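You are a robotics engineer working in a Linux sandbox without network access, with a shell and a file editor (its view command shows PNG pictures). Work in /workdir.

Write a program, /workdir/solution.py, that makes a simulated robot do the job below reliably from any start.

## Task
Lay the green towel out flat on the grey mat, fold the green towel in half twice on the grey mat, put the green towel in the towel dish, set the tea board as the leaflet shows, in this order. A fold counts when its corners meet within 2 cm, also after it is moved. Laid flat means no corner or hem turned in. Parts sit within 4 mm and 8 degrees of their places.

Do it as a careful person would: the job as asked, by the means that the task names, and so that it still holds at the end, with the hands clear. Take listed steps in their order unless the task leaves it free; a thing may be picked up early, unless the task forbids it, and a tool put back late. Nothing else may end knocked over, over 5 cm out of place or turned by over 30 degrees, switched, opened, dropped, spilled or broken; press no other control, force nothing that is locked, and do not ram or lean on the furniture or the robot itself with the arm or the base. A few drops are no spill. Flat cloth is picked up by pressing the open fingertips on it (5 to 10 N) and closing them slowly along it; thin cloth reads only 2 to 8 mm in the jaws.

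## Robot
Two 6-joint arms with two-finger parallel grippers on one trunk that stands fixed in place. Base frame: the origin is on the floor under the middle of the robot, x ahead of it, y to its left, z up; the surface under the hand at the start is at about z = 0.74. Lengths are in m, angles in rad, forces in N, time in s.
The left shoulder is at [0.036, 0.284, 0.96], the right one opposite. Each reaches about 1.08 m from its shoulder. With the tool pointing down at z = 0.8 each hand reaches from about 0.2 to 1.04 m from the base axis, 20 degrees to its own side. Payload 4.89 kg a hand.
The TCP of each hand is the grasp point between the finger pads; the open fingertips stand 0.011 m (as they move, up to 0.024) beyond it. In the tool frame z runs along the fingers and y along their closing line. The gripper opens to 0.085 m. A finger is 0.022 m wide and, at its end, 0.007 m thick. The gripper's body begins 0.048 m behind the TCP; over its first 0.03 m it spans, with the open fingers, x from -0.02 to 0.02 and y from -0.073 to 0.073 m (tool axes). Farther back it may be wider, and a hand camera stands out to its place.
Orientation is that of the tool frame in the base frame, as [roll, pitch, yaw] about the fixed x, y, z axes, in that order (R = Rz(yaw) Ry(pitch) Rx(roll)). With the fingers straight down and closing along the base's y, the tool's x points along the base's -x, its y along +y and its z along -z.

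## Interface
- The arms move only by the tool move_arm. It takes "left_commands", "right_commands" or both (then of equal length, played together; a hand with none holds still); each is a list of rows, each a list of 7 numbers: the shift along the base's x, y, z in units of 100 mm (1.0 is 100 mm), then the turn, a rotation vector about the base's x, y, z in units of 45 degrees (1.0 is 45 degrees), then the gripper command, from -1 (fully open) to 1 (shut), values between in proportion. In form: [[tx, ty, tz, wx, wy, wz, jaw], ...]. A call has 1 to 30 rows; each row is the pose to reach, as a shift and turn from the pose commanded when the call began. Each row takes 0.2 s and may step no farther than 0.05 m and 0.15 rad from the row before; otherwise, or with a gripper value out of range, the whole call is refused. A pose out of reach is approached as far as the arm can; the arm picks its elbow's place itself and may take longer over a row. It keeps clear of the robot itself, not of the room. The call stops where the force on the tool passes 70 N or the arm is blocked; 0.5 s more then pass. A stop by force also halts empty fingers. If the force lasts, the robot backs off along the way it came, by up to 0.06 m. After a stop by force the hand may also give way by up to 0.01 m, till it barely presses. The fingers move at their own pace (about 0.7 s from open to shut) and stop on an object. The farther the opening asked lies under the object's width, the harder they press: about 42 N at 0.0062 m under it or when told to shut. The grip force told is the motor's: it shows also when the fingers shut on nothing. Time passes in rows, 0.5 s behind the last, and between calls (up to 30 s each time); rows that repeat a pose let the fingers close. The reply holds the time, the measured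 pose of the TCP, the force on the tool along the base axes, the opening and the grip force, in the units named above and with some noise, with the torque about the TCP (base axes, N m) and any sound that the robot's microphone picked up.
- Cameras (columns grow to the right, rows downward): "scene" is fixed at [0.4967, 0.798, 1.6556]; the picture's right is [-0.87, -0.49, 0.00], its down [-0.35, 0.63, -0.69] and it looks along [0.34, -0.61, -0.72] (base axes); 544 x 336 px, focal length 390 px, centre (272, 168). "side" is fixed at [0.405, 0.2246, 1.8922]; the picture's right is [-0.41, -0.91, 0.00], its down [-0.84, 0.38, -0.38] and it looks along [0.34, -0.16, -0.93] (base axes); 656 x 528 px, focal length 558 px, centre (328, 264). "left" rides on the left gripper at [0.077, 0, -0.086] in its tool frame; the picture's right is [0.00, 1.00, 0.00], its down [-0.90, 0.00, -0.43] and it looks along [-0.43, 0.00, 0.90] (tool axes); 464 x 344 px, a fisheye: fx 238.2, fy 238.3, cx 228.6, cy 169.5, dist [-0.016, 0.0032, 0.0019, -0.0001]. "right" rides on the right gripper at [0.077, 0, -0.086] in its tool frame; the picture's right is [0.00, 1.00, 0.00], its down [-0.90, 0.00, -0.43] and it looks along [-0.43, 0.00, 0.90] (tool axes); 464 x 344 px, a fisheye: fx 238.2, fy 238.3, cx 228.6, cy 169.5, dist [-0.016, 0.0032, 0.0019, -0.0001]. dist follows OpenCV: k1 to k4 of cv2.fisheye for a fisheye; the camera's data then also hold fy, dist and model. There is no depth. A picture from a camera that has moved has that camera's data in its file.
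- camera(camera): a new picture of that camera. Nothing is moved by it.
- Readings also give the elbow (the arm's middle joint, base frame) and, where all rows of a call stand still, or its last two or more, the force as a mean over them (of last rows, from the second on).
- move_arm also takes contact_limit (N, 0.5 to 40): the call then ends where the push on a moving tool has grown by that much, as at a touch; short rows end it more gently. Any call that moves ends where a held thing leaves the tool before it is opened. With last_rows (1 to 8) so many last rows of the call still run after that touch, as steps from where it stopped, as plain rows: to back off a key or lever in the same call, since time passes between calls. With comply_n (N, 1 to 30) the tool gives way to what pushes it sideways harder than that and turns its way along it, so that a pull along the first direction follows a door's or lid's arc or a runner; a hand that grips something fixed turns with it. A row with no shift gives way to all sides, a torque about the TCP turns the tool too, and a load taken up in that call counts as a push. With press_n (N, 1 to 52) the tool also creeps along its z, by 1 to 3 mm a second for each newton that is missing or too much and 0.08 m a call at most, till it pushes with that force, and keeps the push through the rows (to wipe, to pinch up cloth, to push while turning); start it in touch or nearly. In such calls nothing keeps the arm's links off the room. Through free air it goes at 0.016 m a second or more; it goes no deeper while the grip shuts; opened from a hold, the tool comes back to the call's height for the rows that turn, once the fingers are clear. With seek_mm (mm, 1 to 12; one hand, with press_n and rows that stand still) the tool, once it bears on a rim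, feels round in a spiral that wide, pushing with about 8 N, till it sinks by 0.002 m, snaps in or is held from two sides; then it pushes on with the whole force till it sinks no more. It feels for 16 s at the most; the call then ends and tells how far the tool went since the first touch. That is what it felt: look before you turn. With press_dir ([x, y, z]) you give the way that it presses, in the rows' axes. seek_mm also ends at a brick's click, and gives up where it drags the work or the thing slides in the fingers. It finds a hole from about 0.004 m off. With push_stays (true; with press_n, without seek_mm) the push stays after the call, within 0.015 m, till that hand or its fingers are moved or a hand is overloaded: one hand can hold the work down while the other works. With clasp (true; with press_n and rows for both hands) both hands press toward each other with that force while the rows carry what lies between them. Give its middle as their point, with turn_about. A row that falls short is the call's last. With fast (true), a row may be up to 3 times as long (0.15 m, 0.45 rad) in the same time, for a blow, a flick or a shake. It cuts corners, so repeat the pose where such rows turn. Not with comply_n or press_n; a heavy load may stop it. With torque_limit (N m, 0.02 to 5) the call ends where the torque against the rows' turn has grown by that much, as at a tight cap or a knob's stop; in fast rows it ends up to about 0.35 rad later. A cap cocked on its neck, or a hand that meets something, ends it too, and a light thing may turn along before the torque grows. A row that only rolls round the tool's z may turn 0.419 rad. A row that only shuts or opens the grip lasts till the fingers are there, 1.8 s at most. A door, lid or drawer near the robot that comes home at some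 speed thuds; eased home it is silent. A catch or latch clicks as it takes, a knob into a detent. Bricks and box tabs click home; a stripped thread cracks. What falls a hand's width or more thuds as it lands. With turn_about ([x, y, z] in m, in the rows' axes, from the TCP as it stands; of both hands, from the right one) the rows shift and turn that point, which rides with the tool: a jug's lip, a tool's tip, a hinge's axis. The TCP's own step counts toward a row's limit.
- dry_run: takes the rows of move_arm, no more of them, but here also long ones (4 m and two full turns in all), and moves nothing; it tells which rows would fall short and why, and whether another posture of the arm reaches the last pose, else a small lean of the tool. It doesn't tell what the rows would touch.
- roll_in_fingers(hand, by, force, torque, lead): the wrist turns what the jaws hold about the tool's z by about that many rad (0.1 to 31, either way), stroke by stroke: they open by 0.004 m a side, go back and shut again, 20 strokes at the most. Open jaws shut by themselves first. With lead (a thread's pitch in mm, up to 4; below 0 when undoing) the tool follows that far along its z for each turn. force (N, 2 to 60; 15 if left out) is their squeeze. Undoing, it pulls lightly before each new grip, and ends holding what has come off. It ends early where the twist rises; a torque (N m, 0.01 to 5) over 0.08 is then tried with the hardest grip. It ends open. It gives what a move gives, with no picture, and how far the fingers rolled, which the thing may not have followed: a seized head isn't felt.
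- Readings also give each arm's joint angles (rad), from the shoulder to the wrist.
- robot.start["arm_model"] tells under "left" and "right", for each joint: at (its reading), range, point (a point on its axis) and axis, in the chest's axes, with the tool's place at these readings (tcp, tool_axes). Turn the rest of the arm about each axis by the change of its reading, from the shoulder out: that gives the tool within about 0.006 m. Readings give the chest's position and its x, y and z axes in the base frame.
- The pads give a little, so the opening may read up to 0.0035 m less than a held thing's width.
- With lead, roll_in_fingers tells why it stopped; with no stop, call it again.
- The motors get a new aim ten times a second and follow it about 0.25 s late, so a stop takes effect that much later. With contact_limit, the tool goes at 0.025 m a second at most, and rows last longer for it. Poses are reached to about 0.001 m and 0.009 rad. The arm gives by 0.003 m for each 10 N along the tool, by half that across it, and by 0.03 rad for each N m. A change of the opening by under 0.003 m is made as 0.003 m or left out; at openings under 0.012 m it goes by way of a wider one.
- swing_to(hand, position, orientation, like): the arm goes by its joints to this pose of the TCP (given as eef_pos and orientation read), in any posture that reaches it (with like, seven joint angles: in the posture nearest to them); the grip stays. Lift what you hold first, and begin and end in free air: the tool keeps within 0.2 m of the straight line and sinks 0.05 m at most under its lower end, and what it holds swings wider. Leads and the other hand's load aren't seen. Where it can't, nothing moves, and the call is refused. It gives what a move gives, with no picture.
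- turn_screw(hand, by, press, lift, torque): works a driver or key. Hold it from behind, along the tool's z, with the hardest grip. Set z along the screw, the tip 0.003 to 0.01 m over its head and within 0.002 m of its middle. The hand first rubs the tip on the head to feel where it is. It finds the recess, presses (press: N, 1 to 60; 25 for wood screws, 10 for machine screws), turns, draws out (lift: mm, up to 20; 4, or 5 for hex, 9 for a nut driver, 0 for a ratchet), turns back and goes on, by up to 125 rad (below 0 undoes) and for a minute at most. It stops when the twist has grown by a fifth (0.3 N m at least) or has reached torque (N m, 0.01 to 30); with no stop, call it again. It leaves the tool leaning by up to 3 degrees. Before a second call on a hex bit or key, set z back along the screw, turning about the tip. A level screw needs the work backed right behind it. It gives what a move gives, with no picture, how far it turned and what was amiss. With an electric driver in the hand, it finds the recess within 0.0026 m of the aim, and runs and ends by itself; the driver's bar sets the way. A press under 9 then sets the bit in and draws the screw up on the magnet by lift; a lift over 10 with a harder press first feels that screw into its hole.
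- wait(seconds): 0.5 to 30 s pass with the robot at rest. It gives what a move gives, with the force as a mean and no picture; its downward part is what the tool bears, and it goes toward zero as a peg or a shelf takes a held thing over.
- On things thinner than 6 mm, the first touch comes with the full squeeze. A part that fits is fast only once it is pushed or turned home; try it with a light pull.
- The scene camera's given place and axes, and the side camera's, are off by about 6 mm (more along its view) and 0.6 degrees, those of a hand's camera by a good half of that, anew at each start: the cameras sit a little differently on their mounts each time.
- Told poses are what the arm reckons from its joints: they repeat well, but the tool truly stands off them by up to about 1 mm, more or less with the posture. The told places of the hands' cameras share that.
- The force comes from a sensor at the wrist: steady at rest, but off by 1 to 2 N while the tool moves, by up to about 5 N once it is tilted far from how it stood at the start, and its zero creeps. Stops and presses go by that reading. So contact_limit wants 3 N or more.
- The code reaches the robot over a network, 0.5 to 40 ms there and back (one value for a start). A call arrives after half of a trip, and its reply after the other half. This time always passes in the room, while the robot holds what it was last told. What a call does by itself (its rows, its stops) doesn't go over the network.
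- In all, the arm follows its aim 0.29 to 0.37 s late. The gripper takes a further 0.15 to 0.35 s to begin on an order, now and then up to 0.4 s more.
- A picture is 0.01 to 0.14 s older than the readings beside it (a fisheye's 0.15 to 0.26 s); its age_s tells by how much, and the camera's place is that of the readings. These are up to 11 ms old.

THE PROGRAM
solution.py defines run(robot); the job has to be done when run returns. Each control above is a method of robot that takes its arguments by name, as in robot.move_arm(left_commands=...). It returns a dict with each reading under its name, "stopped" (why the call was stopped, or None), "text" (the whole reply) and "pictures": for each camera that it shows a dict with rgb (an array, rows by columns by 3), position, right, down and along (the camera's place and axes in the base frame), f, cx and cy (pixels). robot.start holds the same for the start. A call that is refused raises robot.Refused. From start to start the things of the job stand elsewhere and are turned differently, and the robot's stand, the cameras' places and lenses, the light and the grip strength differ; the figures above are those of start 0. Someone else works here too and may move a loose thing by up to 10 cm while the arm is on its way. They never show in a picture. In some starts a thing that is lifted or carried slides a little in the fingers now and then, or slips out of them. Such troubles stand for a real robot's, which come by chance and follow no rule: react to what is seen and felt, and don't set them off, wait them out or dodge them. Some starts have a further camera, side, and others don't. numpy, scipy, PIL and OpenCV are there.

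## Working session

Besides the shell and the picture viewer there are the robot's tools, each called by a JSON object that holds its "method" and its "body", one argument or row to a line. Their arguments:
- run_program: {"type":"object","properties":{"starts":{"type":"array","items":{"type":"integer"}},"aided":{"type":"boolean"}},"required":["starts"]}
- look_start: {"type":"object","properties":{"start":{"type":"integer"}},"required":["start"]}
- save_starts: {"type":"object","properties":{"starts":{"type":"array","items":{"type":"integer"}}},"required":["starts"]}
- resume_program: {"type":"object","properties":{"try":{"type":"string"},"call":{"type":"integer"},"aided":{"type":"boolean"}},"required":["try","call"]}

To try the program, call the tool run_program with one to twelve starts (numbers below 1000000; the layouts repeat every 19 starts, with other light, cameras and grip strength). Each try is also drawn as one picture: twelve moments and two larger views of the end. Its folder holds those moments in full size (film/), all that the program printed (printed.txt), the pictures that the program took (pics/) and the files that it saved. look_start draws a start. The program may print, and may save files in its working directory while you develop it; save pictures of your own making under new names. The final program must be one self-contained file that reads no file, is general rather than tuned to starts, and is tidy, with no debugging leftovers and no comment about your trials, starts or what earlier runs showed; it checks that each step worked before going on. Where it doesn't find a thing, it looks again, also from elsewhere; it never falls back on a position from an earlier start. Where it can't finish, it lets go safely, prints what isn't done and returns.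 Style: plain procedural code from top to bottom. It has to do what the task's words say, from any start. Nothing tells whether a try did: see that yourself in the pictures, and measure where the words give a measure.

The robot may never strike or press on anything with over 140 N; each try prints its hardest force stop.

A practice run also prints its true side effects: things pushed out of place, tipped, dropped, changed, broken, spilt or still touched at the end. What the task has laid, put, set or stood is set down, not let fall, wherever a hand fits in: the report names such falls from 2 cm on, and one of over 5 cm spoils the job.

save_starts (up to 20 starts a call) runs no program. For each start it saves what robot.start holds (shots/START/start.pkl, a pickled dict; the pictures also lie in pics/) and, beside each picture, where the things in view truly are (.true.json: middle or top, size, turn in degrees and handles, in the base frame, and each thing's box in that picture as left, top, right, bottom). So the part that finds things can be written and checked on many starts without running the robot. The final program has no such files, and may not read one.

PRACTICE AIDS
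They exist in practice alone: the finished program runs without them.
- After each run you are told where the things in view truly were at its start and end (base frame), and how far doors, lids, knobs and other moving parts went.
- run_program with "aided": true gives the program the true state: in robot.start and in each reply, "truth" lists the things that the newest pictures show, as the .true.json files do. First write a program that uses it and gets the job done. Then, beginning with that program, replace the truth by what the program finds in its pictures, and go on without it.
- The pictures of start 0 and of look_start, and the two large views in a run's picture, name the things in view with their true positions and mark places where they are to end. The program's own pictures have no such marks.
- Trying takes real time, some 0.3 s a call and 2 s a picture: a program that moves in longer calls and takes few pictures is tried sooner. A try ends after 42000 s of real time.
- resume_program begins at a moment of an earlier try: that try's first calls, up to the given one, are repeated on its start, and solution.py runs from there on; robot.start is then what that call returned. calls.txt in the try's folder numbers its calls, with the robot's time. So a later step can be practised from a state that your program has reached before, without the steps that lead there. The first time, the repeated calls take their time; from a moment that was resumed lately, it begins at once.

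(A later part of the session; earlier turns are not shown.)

```bash
cd /workdir && cat dev/fl.py
```

```text
def on_mat(x, y, z=0.0):
    """A place given from the mat's middle, with its height over the mat."""
    return S["mat"] + [x, y, TOP + z]


def survey(name=""):
    """The left hand's view of the whole mat."""
    go("left", above("left", 0.86), (on_mat(-0.11, 0, 0.35), point(0, 0.1), 0.085), hold=2)
    return shot("left", name)


def park_right():
    return [above("right", 0.86), (on_mat(-0.27, -0.36, 0.22), point(0.8, 0.3))]


def locate_mat():
    """Finds the mat, and learns from its edges how both hand cameras sit on their mounts."""
    move(left=above("left", 1.09), right=above("right", 1.12))
    for y in (0.35, 0.1, 0.6):
        go("left", (V(0.72, y, 1.09), point(0, 0.12), 0.085), hold=2)
        pics = [shot("left", "cal")]
        found = find_mat(pics[0], V(0.8, y))
        if found:
            break
    else:
        raise Trouble("the grey mat was not found")
    S["mat"] = found[0]
    for side in (-1, 1):
        go("left", (on_mat(-0.04, -0.05 * side, 0.22), tool(side * 1.5)), hold=2)
        pics.append(shot("left", "cal"))
    S["fix"]["left"], S["mat"], yaw = calibrate(pics, *found)
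    go("left", (on_mat(-0.3, 0.15, 0.38), point(-0.1, 0.5)))
    pics = []
    for x, y, z, spin in ((-0.17, -0.16, 0.33, 0.7), (-0.14, -0.15, 0.2, 2.2), (-0.1, -0.2, 0.2, -0.8)):
        go("right", tips("right", on_mat(x, y, z), spin, 0.085, level=0), hold=2)
        pics.append(shot("right", "cal"))
    S["fix"]["right"] = calibrate(pics, S["mat"], yaw)[0]
    board = find_board(pics[-1], on_mat(-0.1, -0.3))
    S["edge"] = S["mat"][1] - MAT / 2 + 0.015
    if board:
        S["edge"] = max(S["edge"], board[0][1] + abs(V(np.sin(board[1]), np.cos(board[1]))) @ BOARD / 2 + 0.03)
    S["front"] = S["mat"][0] - 0.243
    S["lane"] = max(min(S["mat"][1] - 0.03, 0.4), S["edge"] - 0.008 + TOWEL / 2)


def pressing(force):
    return dict(press_n=force, press_dir=[0, 0, -1])


def stand(jobs, opening, force=7):
    """The open fingertips are set down and levelled till both press. A job is their middle, closing direction and the tool's axes."""
    rise = dict.fromkeys(jobs, 0.0)

    def aim(h, height=0.0):
        middle, out, R = jobs[h]
        R = turn(np.cross(UP, out), rise[h] / (opening + 0.007)) @ R
        behind = lifted(R[:, 2]) * max(0, height - 0.01) / R[2, 2]
        return over(lifted(middle, TOP + height) + behind, R, opening), R, opening

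    move(**{h: [aim(h, 0.08), aim(h, 0.025)] for h in jobs}, hold=3)
    free = {h: wrench(h) for h in jobs}
    move(**{h: [aim(h, 0.01), aim(h, 0.003)] for h in jobs}, contact_limit=6)
    for _ in range(6):
        move(**{h: (None, aim(h)[1]) for h in jobs}, hold=3, **pressing(force))
        push = {h: (wrench(h)[0] - free[h][0])[2] for h in jobs}
        share = {h: (free[h][1] - wrench(h)[1]) @ np.cross(UP, jobs[h][1]) / max(2, push[h]) / (opening / 2 + 0.0035) for h in jobs}
        log("   share", *["%s %.2f F%.1f rise%.1f z%.4f lean%.2f" % (h[0], share[h], push[h], rise[h] * 1000, fingertips(h)[2], np.arccos(-pose(h)[1][2, 2])) for h in jobs])
        if all(push[h] > 0.65 * force and abs(share[h]) < 0.55 for h in jobs):
            break
        for h in jobs:
            rise[h] -= 0.0006 * np.clip(share[h], -1, 1) * (push[h] > 0.5 * force)


def gather(hands, opening, force=7, lift=0.03, advance=None):
    """The fingertips close slowly while they press, at first advancing, and lift the ridge of cloth that rises between them."""
    move(**{h: [(pose(h)[0] + (advance[h] * min(1, (opening - w) / 0.02) if advance else 0), None, w)
                for w in np.linspace(opening, 0, int(opening / 0.004) + 1)[1:]] for h in hands}, hold=2, **pressing(force))
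    move(**{h: above(h, pose(h)[0][2] + lift) for h in hands})
    log("RESULT", {h[0]: width(h) for h in hands})


def pinch(jobs, opening, force=7, lift=0.03):
    stand(jobs, opening, force)
    gather(list(jobs), opening, force, lift)


def grip(h, middle, out, yaw, least=0.0, spare=0.02):
    """A job for pinch, with the fingers as upright as the reach allows; at its limit they are turned a little, to stay level."""
    toward = np.sign(np.sin(2 * (heading(h, middle) - yaw)))
    for skew in np.arange(0, 0.55, 0.05):
        R = upright(h, lifted(middle, TOP), yaw + toward * skew, spare=spare, least=least)
        if abs(R[2, 1]) < 1e-6:
            break
    return middle, turn(UP, toward * skew) @ out, R


def holds(h):
    return width(h) > 0.0005


def lift_heap():
    """The right hand pinches the towel just inside its rim, where it lies beside the mat."""
    place = on_mat(0.1, -0.55)
    go("right", above("right", 1.1), (lifted(place, 1.1) + [-0.1, 0.06, 0], tool(0, 0.25), 0.085), hold=2)
    for attempt in range(9):
        mask = towel_mask(shot("right", "heap"), place, 0.25, TOP + 0.01)
        if mask is None:
            raise Trouble("the green towel was not found")
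        inner = np.argwhere(ndimage.distance_transform_edt(mask) > 30 + 3 * attempt)[:, ::-1] * 0.001 + place[:2] - 0.25
        found = lifted(inner[np.argmin(inner @ flat(-0.45)[:2])], TOP)
        moved, place = np.linalg.norm(found - place), found
        log("heap", found, moved)
        lean = 0.15
        while lean < 0.5 and (links("right", place, point(-1.1, lean))["end"][1] < S["mat"][1] - 0.66):
            lean += 0.03
        R = point(-1.1, lean)
        while lean < 0.7 and not feasible("right", over(place, R, 0.04), R, 0.03):
            lean += 0.03
            R = point(-0.6, lean)
        if moved < 0.03 and pose("right")[0][2] < 1.0:
            pinch({"right": (place, R[:, 1], R)}, 0.04, lift=0.1)
            if width("right") > 0.0015:
                return
            go("right", at_height("right", TOP + 0.04), (None, None, 0.04), hold=3)
        go("right", (place - 0.2 * R[:, 2] + [0, 0.01, 0], R, 0.085), hold=2)
    raise Trouble("the green towel could not be picked up")


def catch_lowest(h, head, lean):
    """The hand takes the lowest tip of the towel that hangs from the other. Gives the length that hung."""
    other = HANDS[h == "left"]
    for attempt in range(4):
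        top, pics = fingertips(other), []
        for swing in (-0.5, 0.0, 0.5):
            go(h, (lifted(top, 1.14) - 0.16 * flat(head + swing), point(head + swing, 1.2), 0.07), hold=2 + 12 * (not pics))
            pics.append(shot(h, "hang"))
        tip = hanging_tip(pics, top)
        if tip is None or not holds(other):
            raise Trouble("the towel fell")
        log("TIP", h[0], tip.round(3), "len %.3f" % (top[2] - tip[2]), *([(tip - S["own"][np.argmin(np.linalg.norm(S["own"] - tip, axis=1))]).round(3), "lowest", S["own"][:, 2].min()] if "own" in S else []))
        change = np.clip(top[2] + 1.11 - tip[2], 1.34, 1.55) - top[2]
        if abs(change) > 0.015:
            go(other, at_height(other, pose(other)[0][2] + change), step=0.03)
            if abs(change) > 0.09:
                continue
            tip = tip + fingertips(other) - top
        aim, slope = tip + 0.008 * UP, lean
        while slope > 1.4 and not feasible(h, aim - 0.1 * unit(point(head, slope)[:, 2] + flat(head)), point(head, slope)):
            slope -= 0.05
        R = point(head, slope)
        go(h, (aim - 0.1 * unit(R[:, 2] + flat(head)), R), (aim - 0.05 * R[:, 2],), (aim - 0.004 * R[:, 2],))
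        go(h, (None, None, 0.0)); say("corner")
        if holds(h):
            return fingertips(other)[2] - tip[2]
        snap(h, "missed")
        go(h, (None, None, 0.07), (aim - 0.13 * flat(head),), hold=2)
    raise Trouble("no corner of the hanging towel could be caught")


def hang_from_right():
    go("right", above("right", 1.03), (on_mat(-0.01, -0.45, 0.48), point(0.3, 0.9)),
       (on_mat(-0.07, -0.22, 0.62), point(heading("right", on_mat(-0.07, -0.22)), 1.35)))


def hang_from_left():
    p, R = pose("right")
    high = V(S["mat"][0] - 0.13, 0.6 * S["mat"][1] + 0.01, 1.5)
    move(left=[(lifted(high, 1.3) + [0, 0.04, 0], point(0.0, 1.2, 2.5)), (high, point(0.25, 1.14, 2.85))],
         right=[(p - 0.1 * R[:, 2] - [0, 0.03, 0],), (lifted(high, 1.14) - 0.18 * flat(0.1), point(0.1, 1.2), 0.07)])


def pass_over(keeper):
    """Both hands come level with the towel slack between them, and the other one lets go."""
    apart = max(0.17, 0.8 * np.linalg.norm(pose("left")[0] - pose("right")[0])) * V(0.15, -0.99, 0)
    if keeper == "left":
        p = on_mat(-0.07, -0.06, 0.5)
        move(left=(p, point(-0.3, 1.5, 1.4)), right=(p + apart, point(0.5, 1.2)))
    else:
        p = on_mat(-0.07, -0.24, 0.58)
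        move(left=(p - apart, point(0.0, 1.2, 2.0)), right=(p, point(heading("right", p), 1.35)))
    go(HANDS[keeper == "left"], (None, None, 0.07))
    if keeper == "right":
        p, R = pose("left")
        go("left", (p - 0.1 * R[:, 2],), (on_mat(-0.26, -0.05, 0.4), point(-0.3, 1.2)))


def take_diagonal():
    """Starting from the right hand's hold, the hands take the lowest tip in turn until they hold opposite corners."""
    for _ in range(4):
        catch_lowest("left", -0.3, 2.0)
        pass_over("left")
        hang_from_left()
        if catch_lowest("right", 0.55, 1.7) > 1.17 * TOWEL:
            return
        pass_over("right")
    raise Trouble("the towel did not hang out by a corner")


def cloth_frame(along, normal, bend):
    """The tool's axes when the cloth leaves the jaws along that line, bent by that much from the fingers."""
    t = V(-np.sin(bend), 0, -np.cos(bend))
    return np.c_[along, normal, np.cross(along, normal)] @ np.c_[t, [0, 1, 0], np.cross(t, [0, 1, 0])].T


def lay_triangle():
    """The towel is laid doubled along its diagonal, its free corners away from the robot; the right hand keeps its corner."""
    (pl, Rl), (pr, Rr) = pose("left"), pose("right")
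    span = np.linalg.norm(pl - pr) - 0.01
    along, ahead = flat(1.36), flat(1.36 - np.pi / 2)

    def both(forward, height, pitch, span, rise=0.0):
        p = on_mat(-0.2, -0.22, 0.06 + height) + ahead * forward
        normal = -UP * np.cos(pitch) - ahead * np.sin(pitch)
        return (p + along * span + rise * UP, cloth_frame(-along, -normal, 1.75)), (p, cloth_frame(along, normal, 1.7))

    left, right = both(0.24, 0.26, 0.15, span)
    ways = dict(left=[], right=[])
    for t in (0.25, 0.5, 0.75, 1.0):
        middle = (pl + pr) / 2 * (1 - t) + (left[0] + right[0]) / 2 * t
        half = unit(unit(pl - pr) * (1 - t) + along * t) * span / 2
        ways["left"].append((middle + half, between("left", (pl, Rl, 0), (*left, 0), t)[1]))
        ways["right"].append((middle - half, between("right", (pr, Rr, 0), (*right, 0), t)[1]))
    move(**ways)
    way = [both(*w, span + 0.02, rise) for *w, rise in
           ((0.24, 0.19, 0.35, 0), (0.17, 0.13, 0.55, 0), (0.02, 0.01, 0.85, 0.03), (0, 0, 0.85, 0.04))]
    move(left=[w[0] for w in way], right=[w[1] for w in way], step=0.03); say("triangle")
    p, R = pose("left")
    go("left", (p - 0.03 * along,), (None, None, 0.05), (None,), (None,), (p - 0.05 * R[:, 2] + 0.06 * UP,))


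def take_apex():
    """The left hand pinches the upper one of the triangle's two free corners."""
    for attempt in range(3):
        rim = outline(survey("triangle"), S["mat"])
        if rim is None or not holds("right"):
            break
        apex = max(vertices(rim), key=lambda v: v["p"] @ flat(1.36 - np.pi / 2))
        hem = -apex["before"]
        inward = np.cross(UP, hem)
        middle = apex["p"] - hem * (0.018 + 0.008 * attempt) + inward * (0.031 + 0.004 * attempt)
        yaw = angle(hem) if hem[1] > -0.3 else angle(-hem)
        pinch({"left": grip("left", middle, inward, yaw)}, 0.04)
        if holds("left"):
            return
    raise Trouble("the towel's free corner could not be pinched")


def lay_sheet():
    """The towel, held by two neighbouring corners, is set down at its far hem and laid toward the robot.

    The held hem is let go beyond the table's edge, where it hangs out straight.
    """
    far = V(S["front"] + TOWEL - 0.04, S["lane"] - TOWEL / 2 + 0.03, TOP)

    def both(back, height, span):
        t = np.clip((0.3 - height) / 0.28, 0, 1)
        p = far + [-back, 0, height]
        return {"left": (p + [0, span, 0.004 * t], tool(np.pi / 2, 0.35 + 0.3 * t)),
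                "right": (p + [0.01 * t, 0, 0], point(0.68, 1.3 - 0.6 * min(1, 1.3 * t), -2.05 + 0.45 * t))}

    def apart():
        return np.linalg.norm((pose("left")[0] - pose("right")[0])[:2])

    move(**{h: [above(h, 1.0), w] for h, w in both(0.05, 0.35, min(TOWEL - 0.06, apart())).items()})
    go("left", (pose("left")[0] + [0, 0.06, 0],), contact_limit=3.5, step=0.02); say("stretched")
    span = apart() - 0.006
    log("span", span, far)
    move(**both(0, 0.325, span), step=0.02, hold=7)
    snap("left", "sheet")
    way = [both(back, height, span) for back, height in ((0.005, 0.295), (0.11, 0.19), (0.21, 0.09), (0.275, 0.04), (0.318, 0.005))]
    move(**{h: [w[h] for w in way] for h in HANDS}, step=0.025); say("laid")
    snap("left", "laid")
    move(**{h: (None, None, 0.04) for h in HANDS}, hold=4)
    move(**{h: [(pose(h)[0] - 0.05 * pose(h)[1][:, 2],)] for h in HANDS}, step=0.015)
    move(left=above("left", 0.95), right=park_right())


def walk_on():
    """Tugs at the two far corners in turn draw the towel onto the mat and smooth it."""
    goals = {k: V(S["mat"][0] + 0.128, S["lane"] + side * TOWEL / 2, 0) for k, side in ((1, -1), (2, 1))}
    for _ in range(14):
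        rim = outline(survey("walk"), S["mat"])
        tops = extremes(rim)
        lag = {k: goals[k][0] - tops[k][0] for k in goals}
        k = max(lag, key=lag.get)
        if lag[k] < 0.009:
            break
        drift = (goals[1] + goals[2] - tops[1] - tops[2])[1] / 2
        stroke = min(lag[k] + 0.004, lag[k] - lag[3 - k] + 0.032, 0.065)
        side = 2 * k - 3
        way = V(stroke, side * 0.25 * stroke + np.clip(drift, -0.25 * stroke, 0.25 * stroke), 0)
        log("   walk", k, "lag %.3f %.3f" % (lag[1], lag[2]), "hem %.3f" % np.linalg.norm(tops[1] - tops[2]), way.round(3))
        tug(tops[k] - [0.03, side * 0.043, 0], way)
    return rim


def tug(start, way, force=11):
    """The left hand's parted fingertips press on the cloth and slide it along."""
    down = dict(press_n=force, press_dir=[0, 0, -1])
    R = upright("left", lifted(start + way, TOP), 0.0, spare=0.02)
    go("left", *[resting(lifted(start, TOP + z), R, 0.04) for z in (0.07, 0.015)], hold=1)
    go("left", resting(lifted(start, TOP + 0.003), R, 0.04), step=0.008)
    go("left", (None,), hold=2, **down)
    go("left", (pose("left")[0] + way,), step=0.01, hold=1, **down)


def flaws(rim, corners):
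    """Lengths of the two sides, and how far the outline keeps from the worst corner of its rectangle."""
    blunt = max(np.linalg.norm(rim - c[:2], axis=1).min() for c in corners)
    return np.linalg.norm(corners[1] - corners[0]), np.linalg.norm(corners[3] - corners[0]), blunt
```

```bash
cd /workdir && cat dev/f5.py dev/e11.py dev/dbg.py dev/e19.py
```

```text
def fold_one(corners):
    """Both hands lift the towel by its middle line and lay it down doubled, with the crease toward the robot.

    The upper layer is then drawn back a little, so that a strip of the lower one can be pinched.
    """
    ends = {"right": (corners[0] + corners[1]) / 2, "left": (corners[2] + corners[3]) / 2}
    across = unit(ends["left"] - ends["right"])
    ahead = np.cross(across, UP)
    ends = {h: ends[h] + 0.016 * k * across for h, k in zip(HANDS, (-1, 1))}
    pinch({h: grip(h, ends[h], ahead, angle(-across)) for h in HANDS}, 0.04)
    if not all(map(holds, HANDS)):
        raise Trouble("the towel's middle line could not be pinched")
    half = np.linalg.norm(ends["left"] - ends["right"]) / 2

    def both(way, opening=0.0):
        return {h: [tips(h, V(S["mat"][0] + x, S["lane"] + k * half, TOP + z), -np.pi / 2, opening) for x, z in way]
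                for h, k in zip(HANDS, (1, -1))}

    move(**both([(-0.03, 0.12), (0.0, 0.175), (0.035, 0.17)]), step=0.03, hold=4)
    snap("left", "hung")
    move(**both([(0.03, 0.152), (-0.065, 0.122), (-0.115, 0.075), (-0.16, 0.025), (-0.178, 0.008)]), step=0.025, hold=1)
    snap("left", "placed")
    move(**both([(-0.178, 0.01)], 0.06), hold=4)
    move(**both([(-0.178, 0.003)], 0.06), step=0.004)
    move(left=(None,), right=(None,), hold=2, **pressing(5))
    snap("left", "pressed")
    move(**{h: (pose(h)[0] - [0.012, 0, 0],) for h in HANDS}, step=0.004, hold=1, **pressing(5))
    move(left=above("left", 0.86), right=above("right", 0.86))
    go("right", *park_right())


def fold_two(corners):
    """The hands pinch the middle of the crease and of the lower hem, and turn the hanging towel by a quarter.

    They draw it over the table's edge, which combs its layers together, back onto the mat.
    """
    across = unit(corners[3] + corners[2] - corners[1] - corners[0])
    ahead = np.cross(across, UP)
    hem = (corners[1] + corners[2]) / 2
    go("left", (lifted(hem, TOP + 0.04) - 0.02 * ahead, turn(UP, 0.6) @ tool(np.pi, 0.45, np.pi), 0.085), hold=2)
    snap("left", "margin")
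    go("left", (pose("left")[0] + 0.05 * UP,), (lifted(hem, TOP + 0.1), tool(angle(ahead), -0.3, angle(ahead))), hold=2)
    hem = hem + ahead * hem_at(shot("left", "hem"), hem, ahead)
    ends = {"left": hem, "right": (corners[0] + corners[3]) / 2 + 0.011 * ahead}
    jobs = {"left": (hem, across, tool(angle(ahead), -0.5, angle(ahead))), "right": grip("right", ends["right"], across, angle(ahead), spare=0.014)}
    stand(jobs, 0.04)
    snap("left", "stood")
    gather(HANDS, 0.04)
    snap("left", "lifted")
    if not all(map(holds, HANDS)):
        raise Trouble("the folded towel's middle line could not be pinched")
    half, middle = np.linalg.norm(ends["left"] - ends["right"]) / 2 - 0.001, (ends["left"] + ends["right"]) / 2

    def both(way, opening=0.0):
        return {"left": [resting(lifted(p, TOP + z) + half * flat(yaw), turn([0, 1, 0], tilt) @ tool(yaw, -0.5, yaw), opening) for p, z, yaw, tilt in way],
                "right": [tips("right", lifted(p, TOP + z) - half * flat(yaw), yaw, opening) for p, z, yaw, _ in way]}

    def at(*way):
        return [(V(S["mat"][0] + x, S["edge"] + 0.012 + half, 0), z, np.pi / 2, tilt) for x, z, tilt in way]

    goal = at((-0.13, 0, 0))[0][0]
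    move(**both([(middle + (goal - middle) * t, 0.175, angle(ahead) * (1 - t) + np.pi / 2 * t, 0) for t in np.linspace(0, 1, 5)]), step=0.03, spin=0.1)
    move(**both(at((-0.29, 0.17, 0), (-0.3, 0.1, 0))), step=0.04, hold=2)
    snap("left", "hung")
    tilt = 0.45 * (which() % 2)
    move(**both(at((-0.19, 0.095, 0), (-0.115, 0.055, tilt / 2), (-0.065, 0.018, tilt), (-0.05, 0.008, tilt))), step=0.025, hold=1)
    snap("left", "placed")
    move(**both(at((-0.047, 0.012, tilt)), 0.03), hold=4)
    move(left=above("left", 0.86), right=above("right", 0.86))
    go("right", *park_right())


def hem_at(pic, place, ahead):
    """How far ahead of that place the towel's outline ends."""
    steps = np.arange(-0.018, 0.018, 0.0002)
    points = lifted(place, TOP + 0.001) + np.linspace(-0.025, 0.025, 26)[:, None, None] * np.cross(UP, ahead) + steps[:, None] * ahead
    green = ndimage.gaussian_filter1d(greenness(sample(pic["rgb"], project(pic, points)).mean(0)), 2)
    at = steps[np.argmax(green < (np.median(green[:25]) + np.median(green[-25:])) / 2)]
    log("   hem", place.round(4), round(at, 4))
    return at


def carry(corners, dish):
    """Each hand straddles a near corner of the folded towel. They set its crease down at the dish's far side and lay it in."""
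    across = unit(corners[3] - corners[0])
    ahead = np.cross(across, UP)
    sides = {"left": 1, "right": -1}
    inward = {h: unit(ahead - k * across) for h, k in sides.items()}
    ends = {"left": corners[3] + 0.028 * inward["left"], "right": corners[0] + 0.026 * inward["right"]}
    for h in ("right", "left"):
        stand({h: grip(h, ends[h], np.cross(UP, inward[h]), angle(inward[h]), spare=0.012)}, 0.084)
        gather([h], 0.084, lift=0.004, advance={h: 0.005 * inward[h]})
        ends[h] = ends[h] + 0.005 * inward[h]
        if h == "right":
            go(h, resting(lifted(ends[h], TOP + 0.008), tool(angle(inward[h]), 0.25, np.pi / 2)))
    snap("left", "lifted")
    if not all(map(holds, HANDS)):
        raise Trouble("the folded towel could not be pinched")
    middle = (corners[0] + corners[3]) / 2 + 0.022 * ahead
    held = {h: turn(UP, -angle(ahead)) @ (ends[h] - middle) for h in HANDS}

    def both(way, opening=0.0):
        return {h: [tips(h, lifted(p, TOP + z) + held[h], -k * np.pi / 4, opening, level=0.3, least=0.2) for p, z in way] for h, k in sides.items()}

    def at(*way):
        return [(dish + [x, 0, 0], z) for x, z in way]

    move(**both([(middle + 0.06 * ahead, 0.1), (middle + 0.11 * ahead, 0.175)] + at((0.075, 0.175), (0.075, 0.14))), step=0.025, hold=2)
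    snap("left", "carried")
    move(**both(at((0.065, 0.12), (0.01, 0.07), (-0.04, 0.022), (-0.06, 0.008))), step=0.018, hold=1)
    snap("left", "dish_placed")
    move(**{h: (None, None, 0.035) for h in HANDS}, hold=4)
    move(left=above("left", 0.86), right=above("right", 0.86))
    go("right", *park_right())
    go("left", (lifted(dish, 0.94) + [-0.03, 0.04, 0], tool(0, 0.35, -0.3), 0.085), hold=2)
    snap("left", "dish")

def run(robot):
    begin(robot)
    try:
        locate_mat()
        lift_heap()
        hang_from_right()
        take_diagonal()
        lay_triangle()
        take_apex()
        lay_sheet()
        rim = walk_on()
        c = box(rim)
        a, b, blunt = flaws(rim, c)
        log("FLAT %.3f %.3f blunt %.3f" % (a, b, blunt), (c.mean(0) - S["mat"]).round(3), angle(c[1] - c[0]).round(2))
        if min(a, b) < 0.295 or blunt > 0.025: return
        fold_one(c)
        rim = outline(survey("one"), S["mat"]); c = box(rim); log("ONE", np.round(flaws(rim, c), 3), c[:, :2].round(3).tolist())
        fold_two(c)
        go("left", (on_mat(0, -0.3, 0.28), tool(0, 0.3, -0.2)), hold=2)
        dish = find_dish(shot("left", "dishlook"), on_mat(0.05, -0.3))[0]
        rim = outline(survey("two"), S["mat"]); c = box(rim); log("TWO", np.round(flaws(rim, c), 3))
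        if max(flaws(rim, c)) > 0.19: return
        carry(c, dish)
    except Trouble as e:
        log("TROUBLE", e); print("trouble", e)

import pickle as _pk, time as _time
_N = [0]
_T0 = _time.time()
def log(*a):
    with open("log.txt", "a") as f: print(*a, file=f)

def truth(name, r=None):
    r = r or S["now"]
    return [x for x in (r.get("truth") or []) if x["name"] == name]

def shot(cam, name=""):
    r = S["robot"].camera(camera=cam)
    if cam not in r["pictures"]: return
    raw = r["pictures"][cam]
    p = corrected(raw, S["fix"].get(cam, np.zeros(6))); p["truth"] = r.get("truth"); p["tcp"] = {h: pose(h) for h in HANDS}; p["fix"] = S["fix"].get(cam); p["mat"] = S.get("mat")
    _N[0] += 1
    _pk.dump(p, open(f"k{_N[0]:03d}_{cam}_{name}.pkl", "wb"))
    t = truth("green towel", r)
    if t:
        o = S["own"] = np.array(t[0]["own_corners"])
        log("   towel", name, "open", t[0].get("lies_open"), "own", t[0].get("own_corners"), "top", t[0].get("top_z"), "spread %.3f" % np.linalg.norm(o[:, None] - o, axis=-1).max(), "k%d" % _N[0])
    return p
snap = shot

def say(tag, r=None):
    r = r or S["now"]
    extra = [l for l in r["text"].split("\n") if not l.startswith(("left_", "right_", "time_s", "chest", "stopped")) and "joints allow" not in l]
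    log(tag, "t=%.1f" % r["time_s"], "wall=%.0f" % (_time.time() - _T0), (r["stopped"] or "")[:60], *[f"| {h[0]} {r[h+'_eef_pos']} F{r[h+'_wrist_force']} w={r[h+'_gripper_width']}" for h in HANDS], *extra)

def which():
    sig = {0:0.5228,1:0.5703,2:0.6114,3:0.6881,4:0.6177,5:0.5573,6:0.5538,7:0.6676,8:0.5516,9:0.6831,10:0.5944,11:0.6646,12:0.6473,13:0.6341,14:0.5341,15:0.5735,16:0.5489,17:0.6543,18:0.5749}
    return min(sig, key=lambda k: abs(sig[k] - S["robot"].start["left_eef_pos"][0]))

def run(robot):
    begin(robot)
    restore()
    try:
        c = box(outline(survey("one"), S["mat"]))
        fold_two(c)
        rim = outline(survey("two"), S["mat"]); c = box(rim); log("TWO", np.round(flaws(rim, c), 3))
        if max(flaws(rim, c)) > 0.19: return
        carry(c, on_mat(0.075, -0.343))
    except Trouble as e:
        log("TROUBLE", e); print("trouble", e)
```

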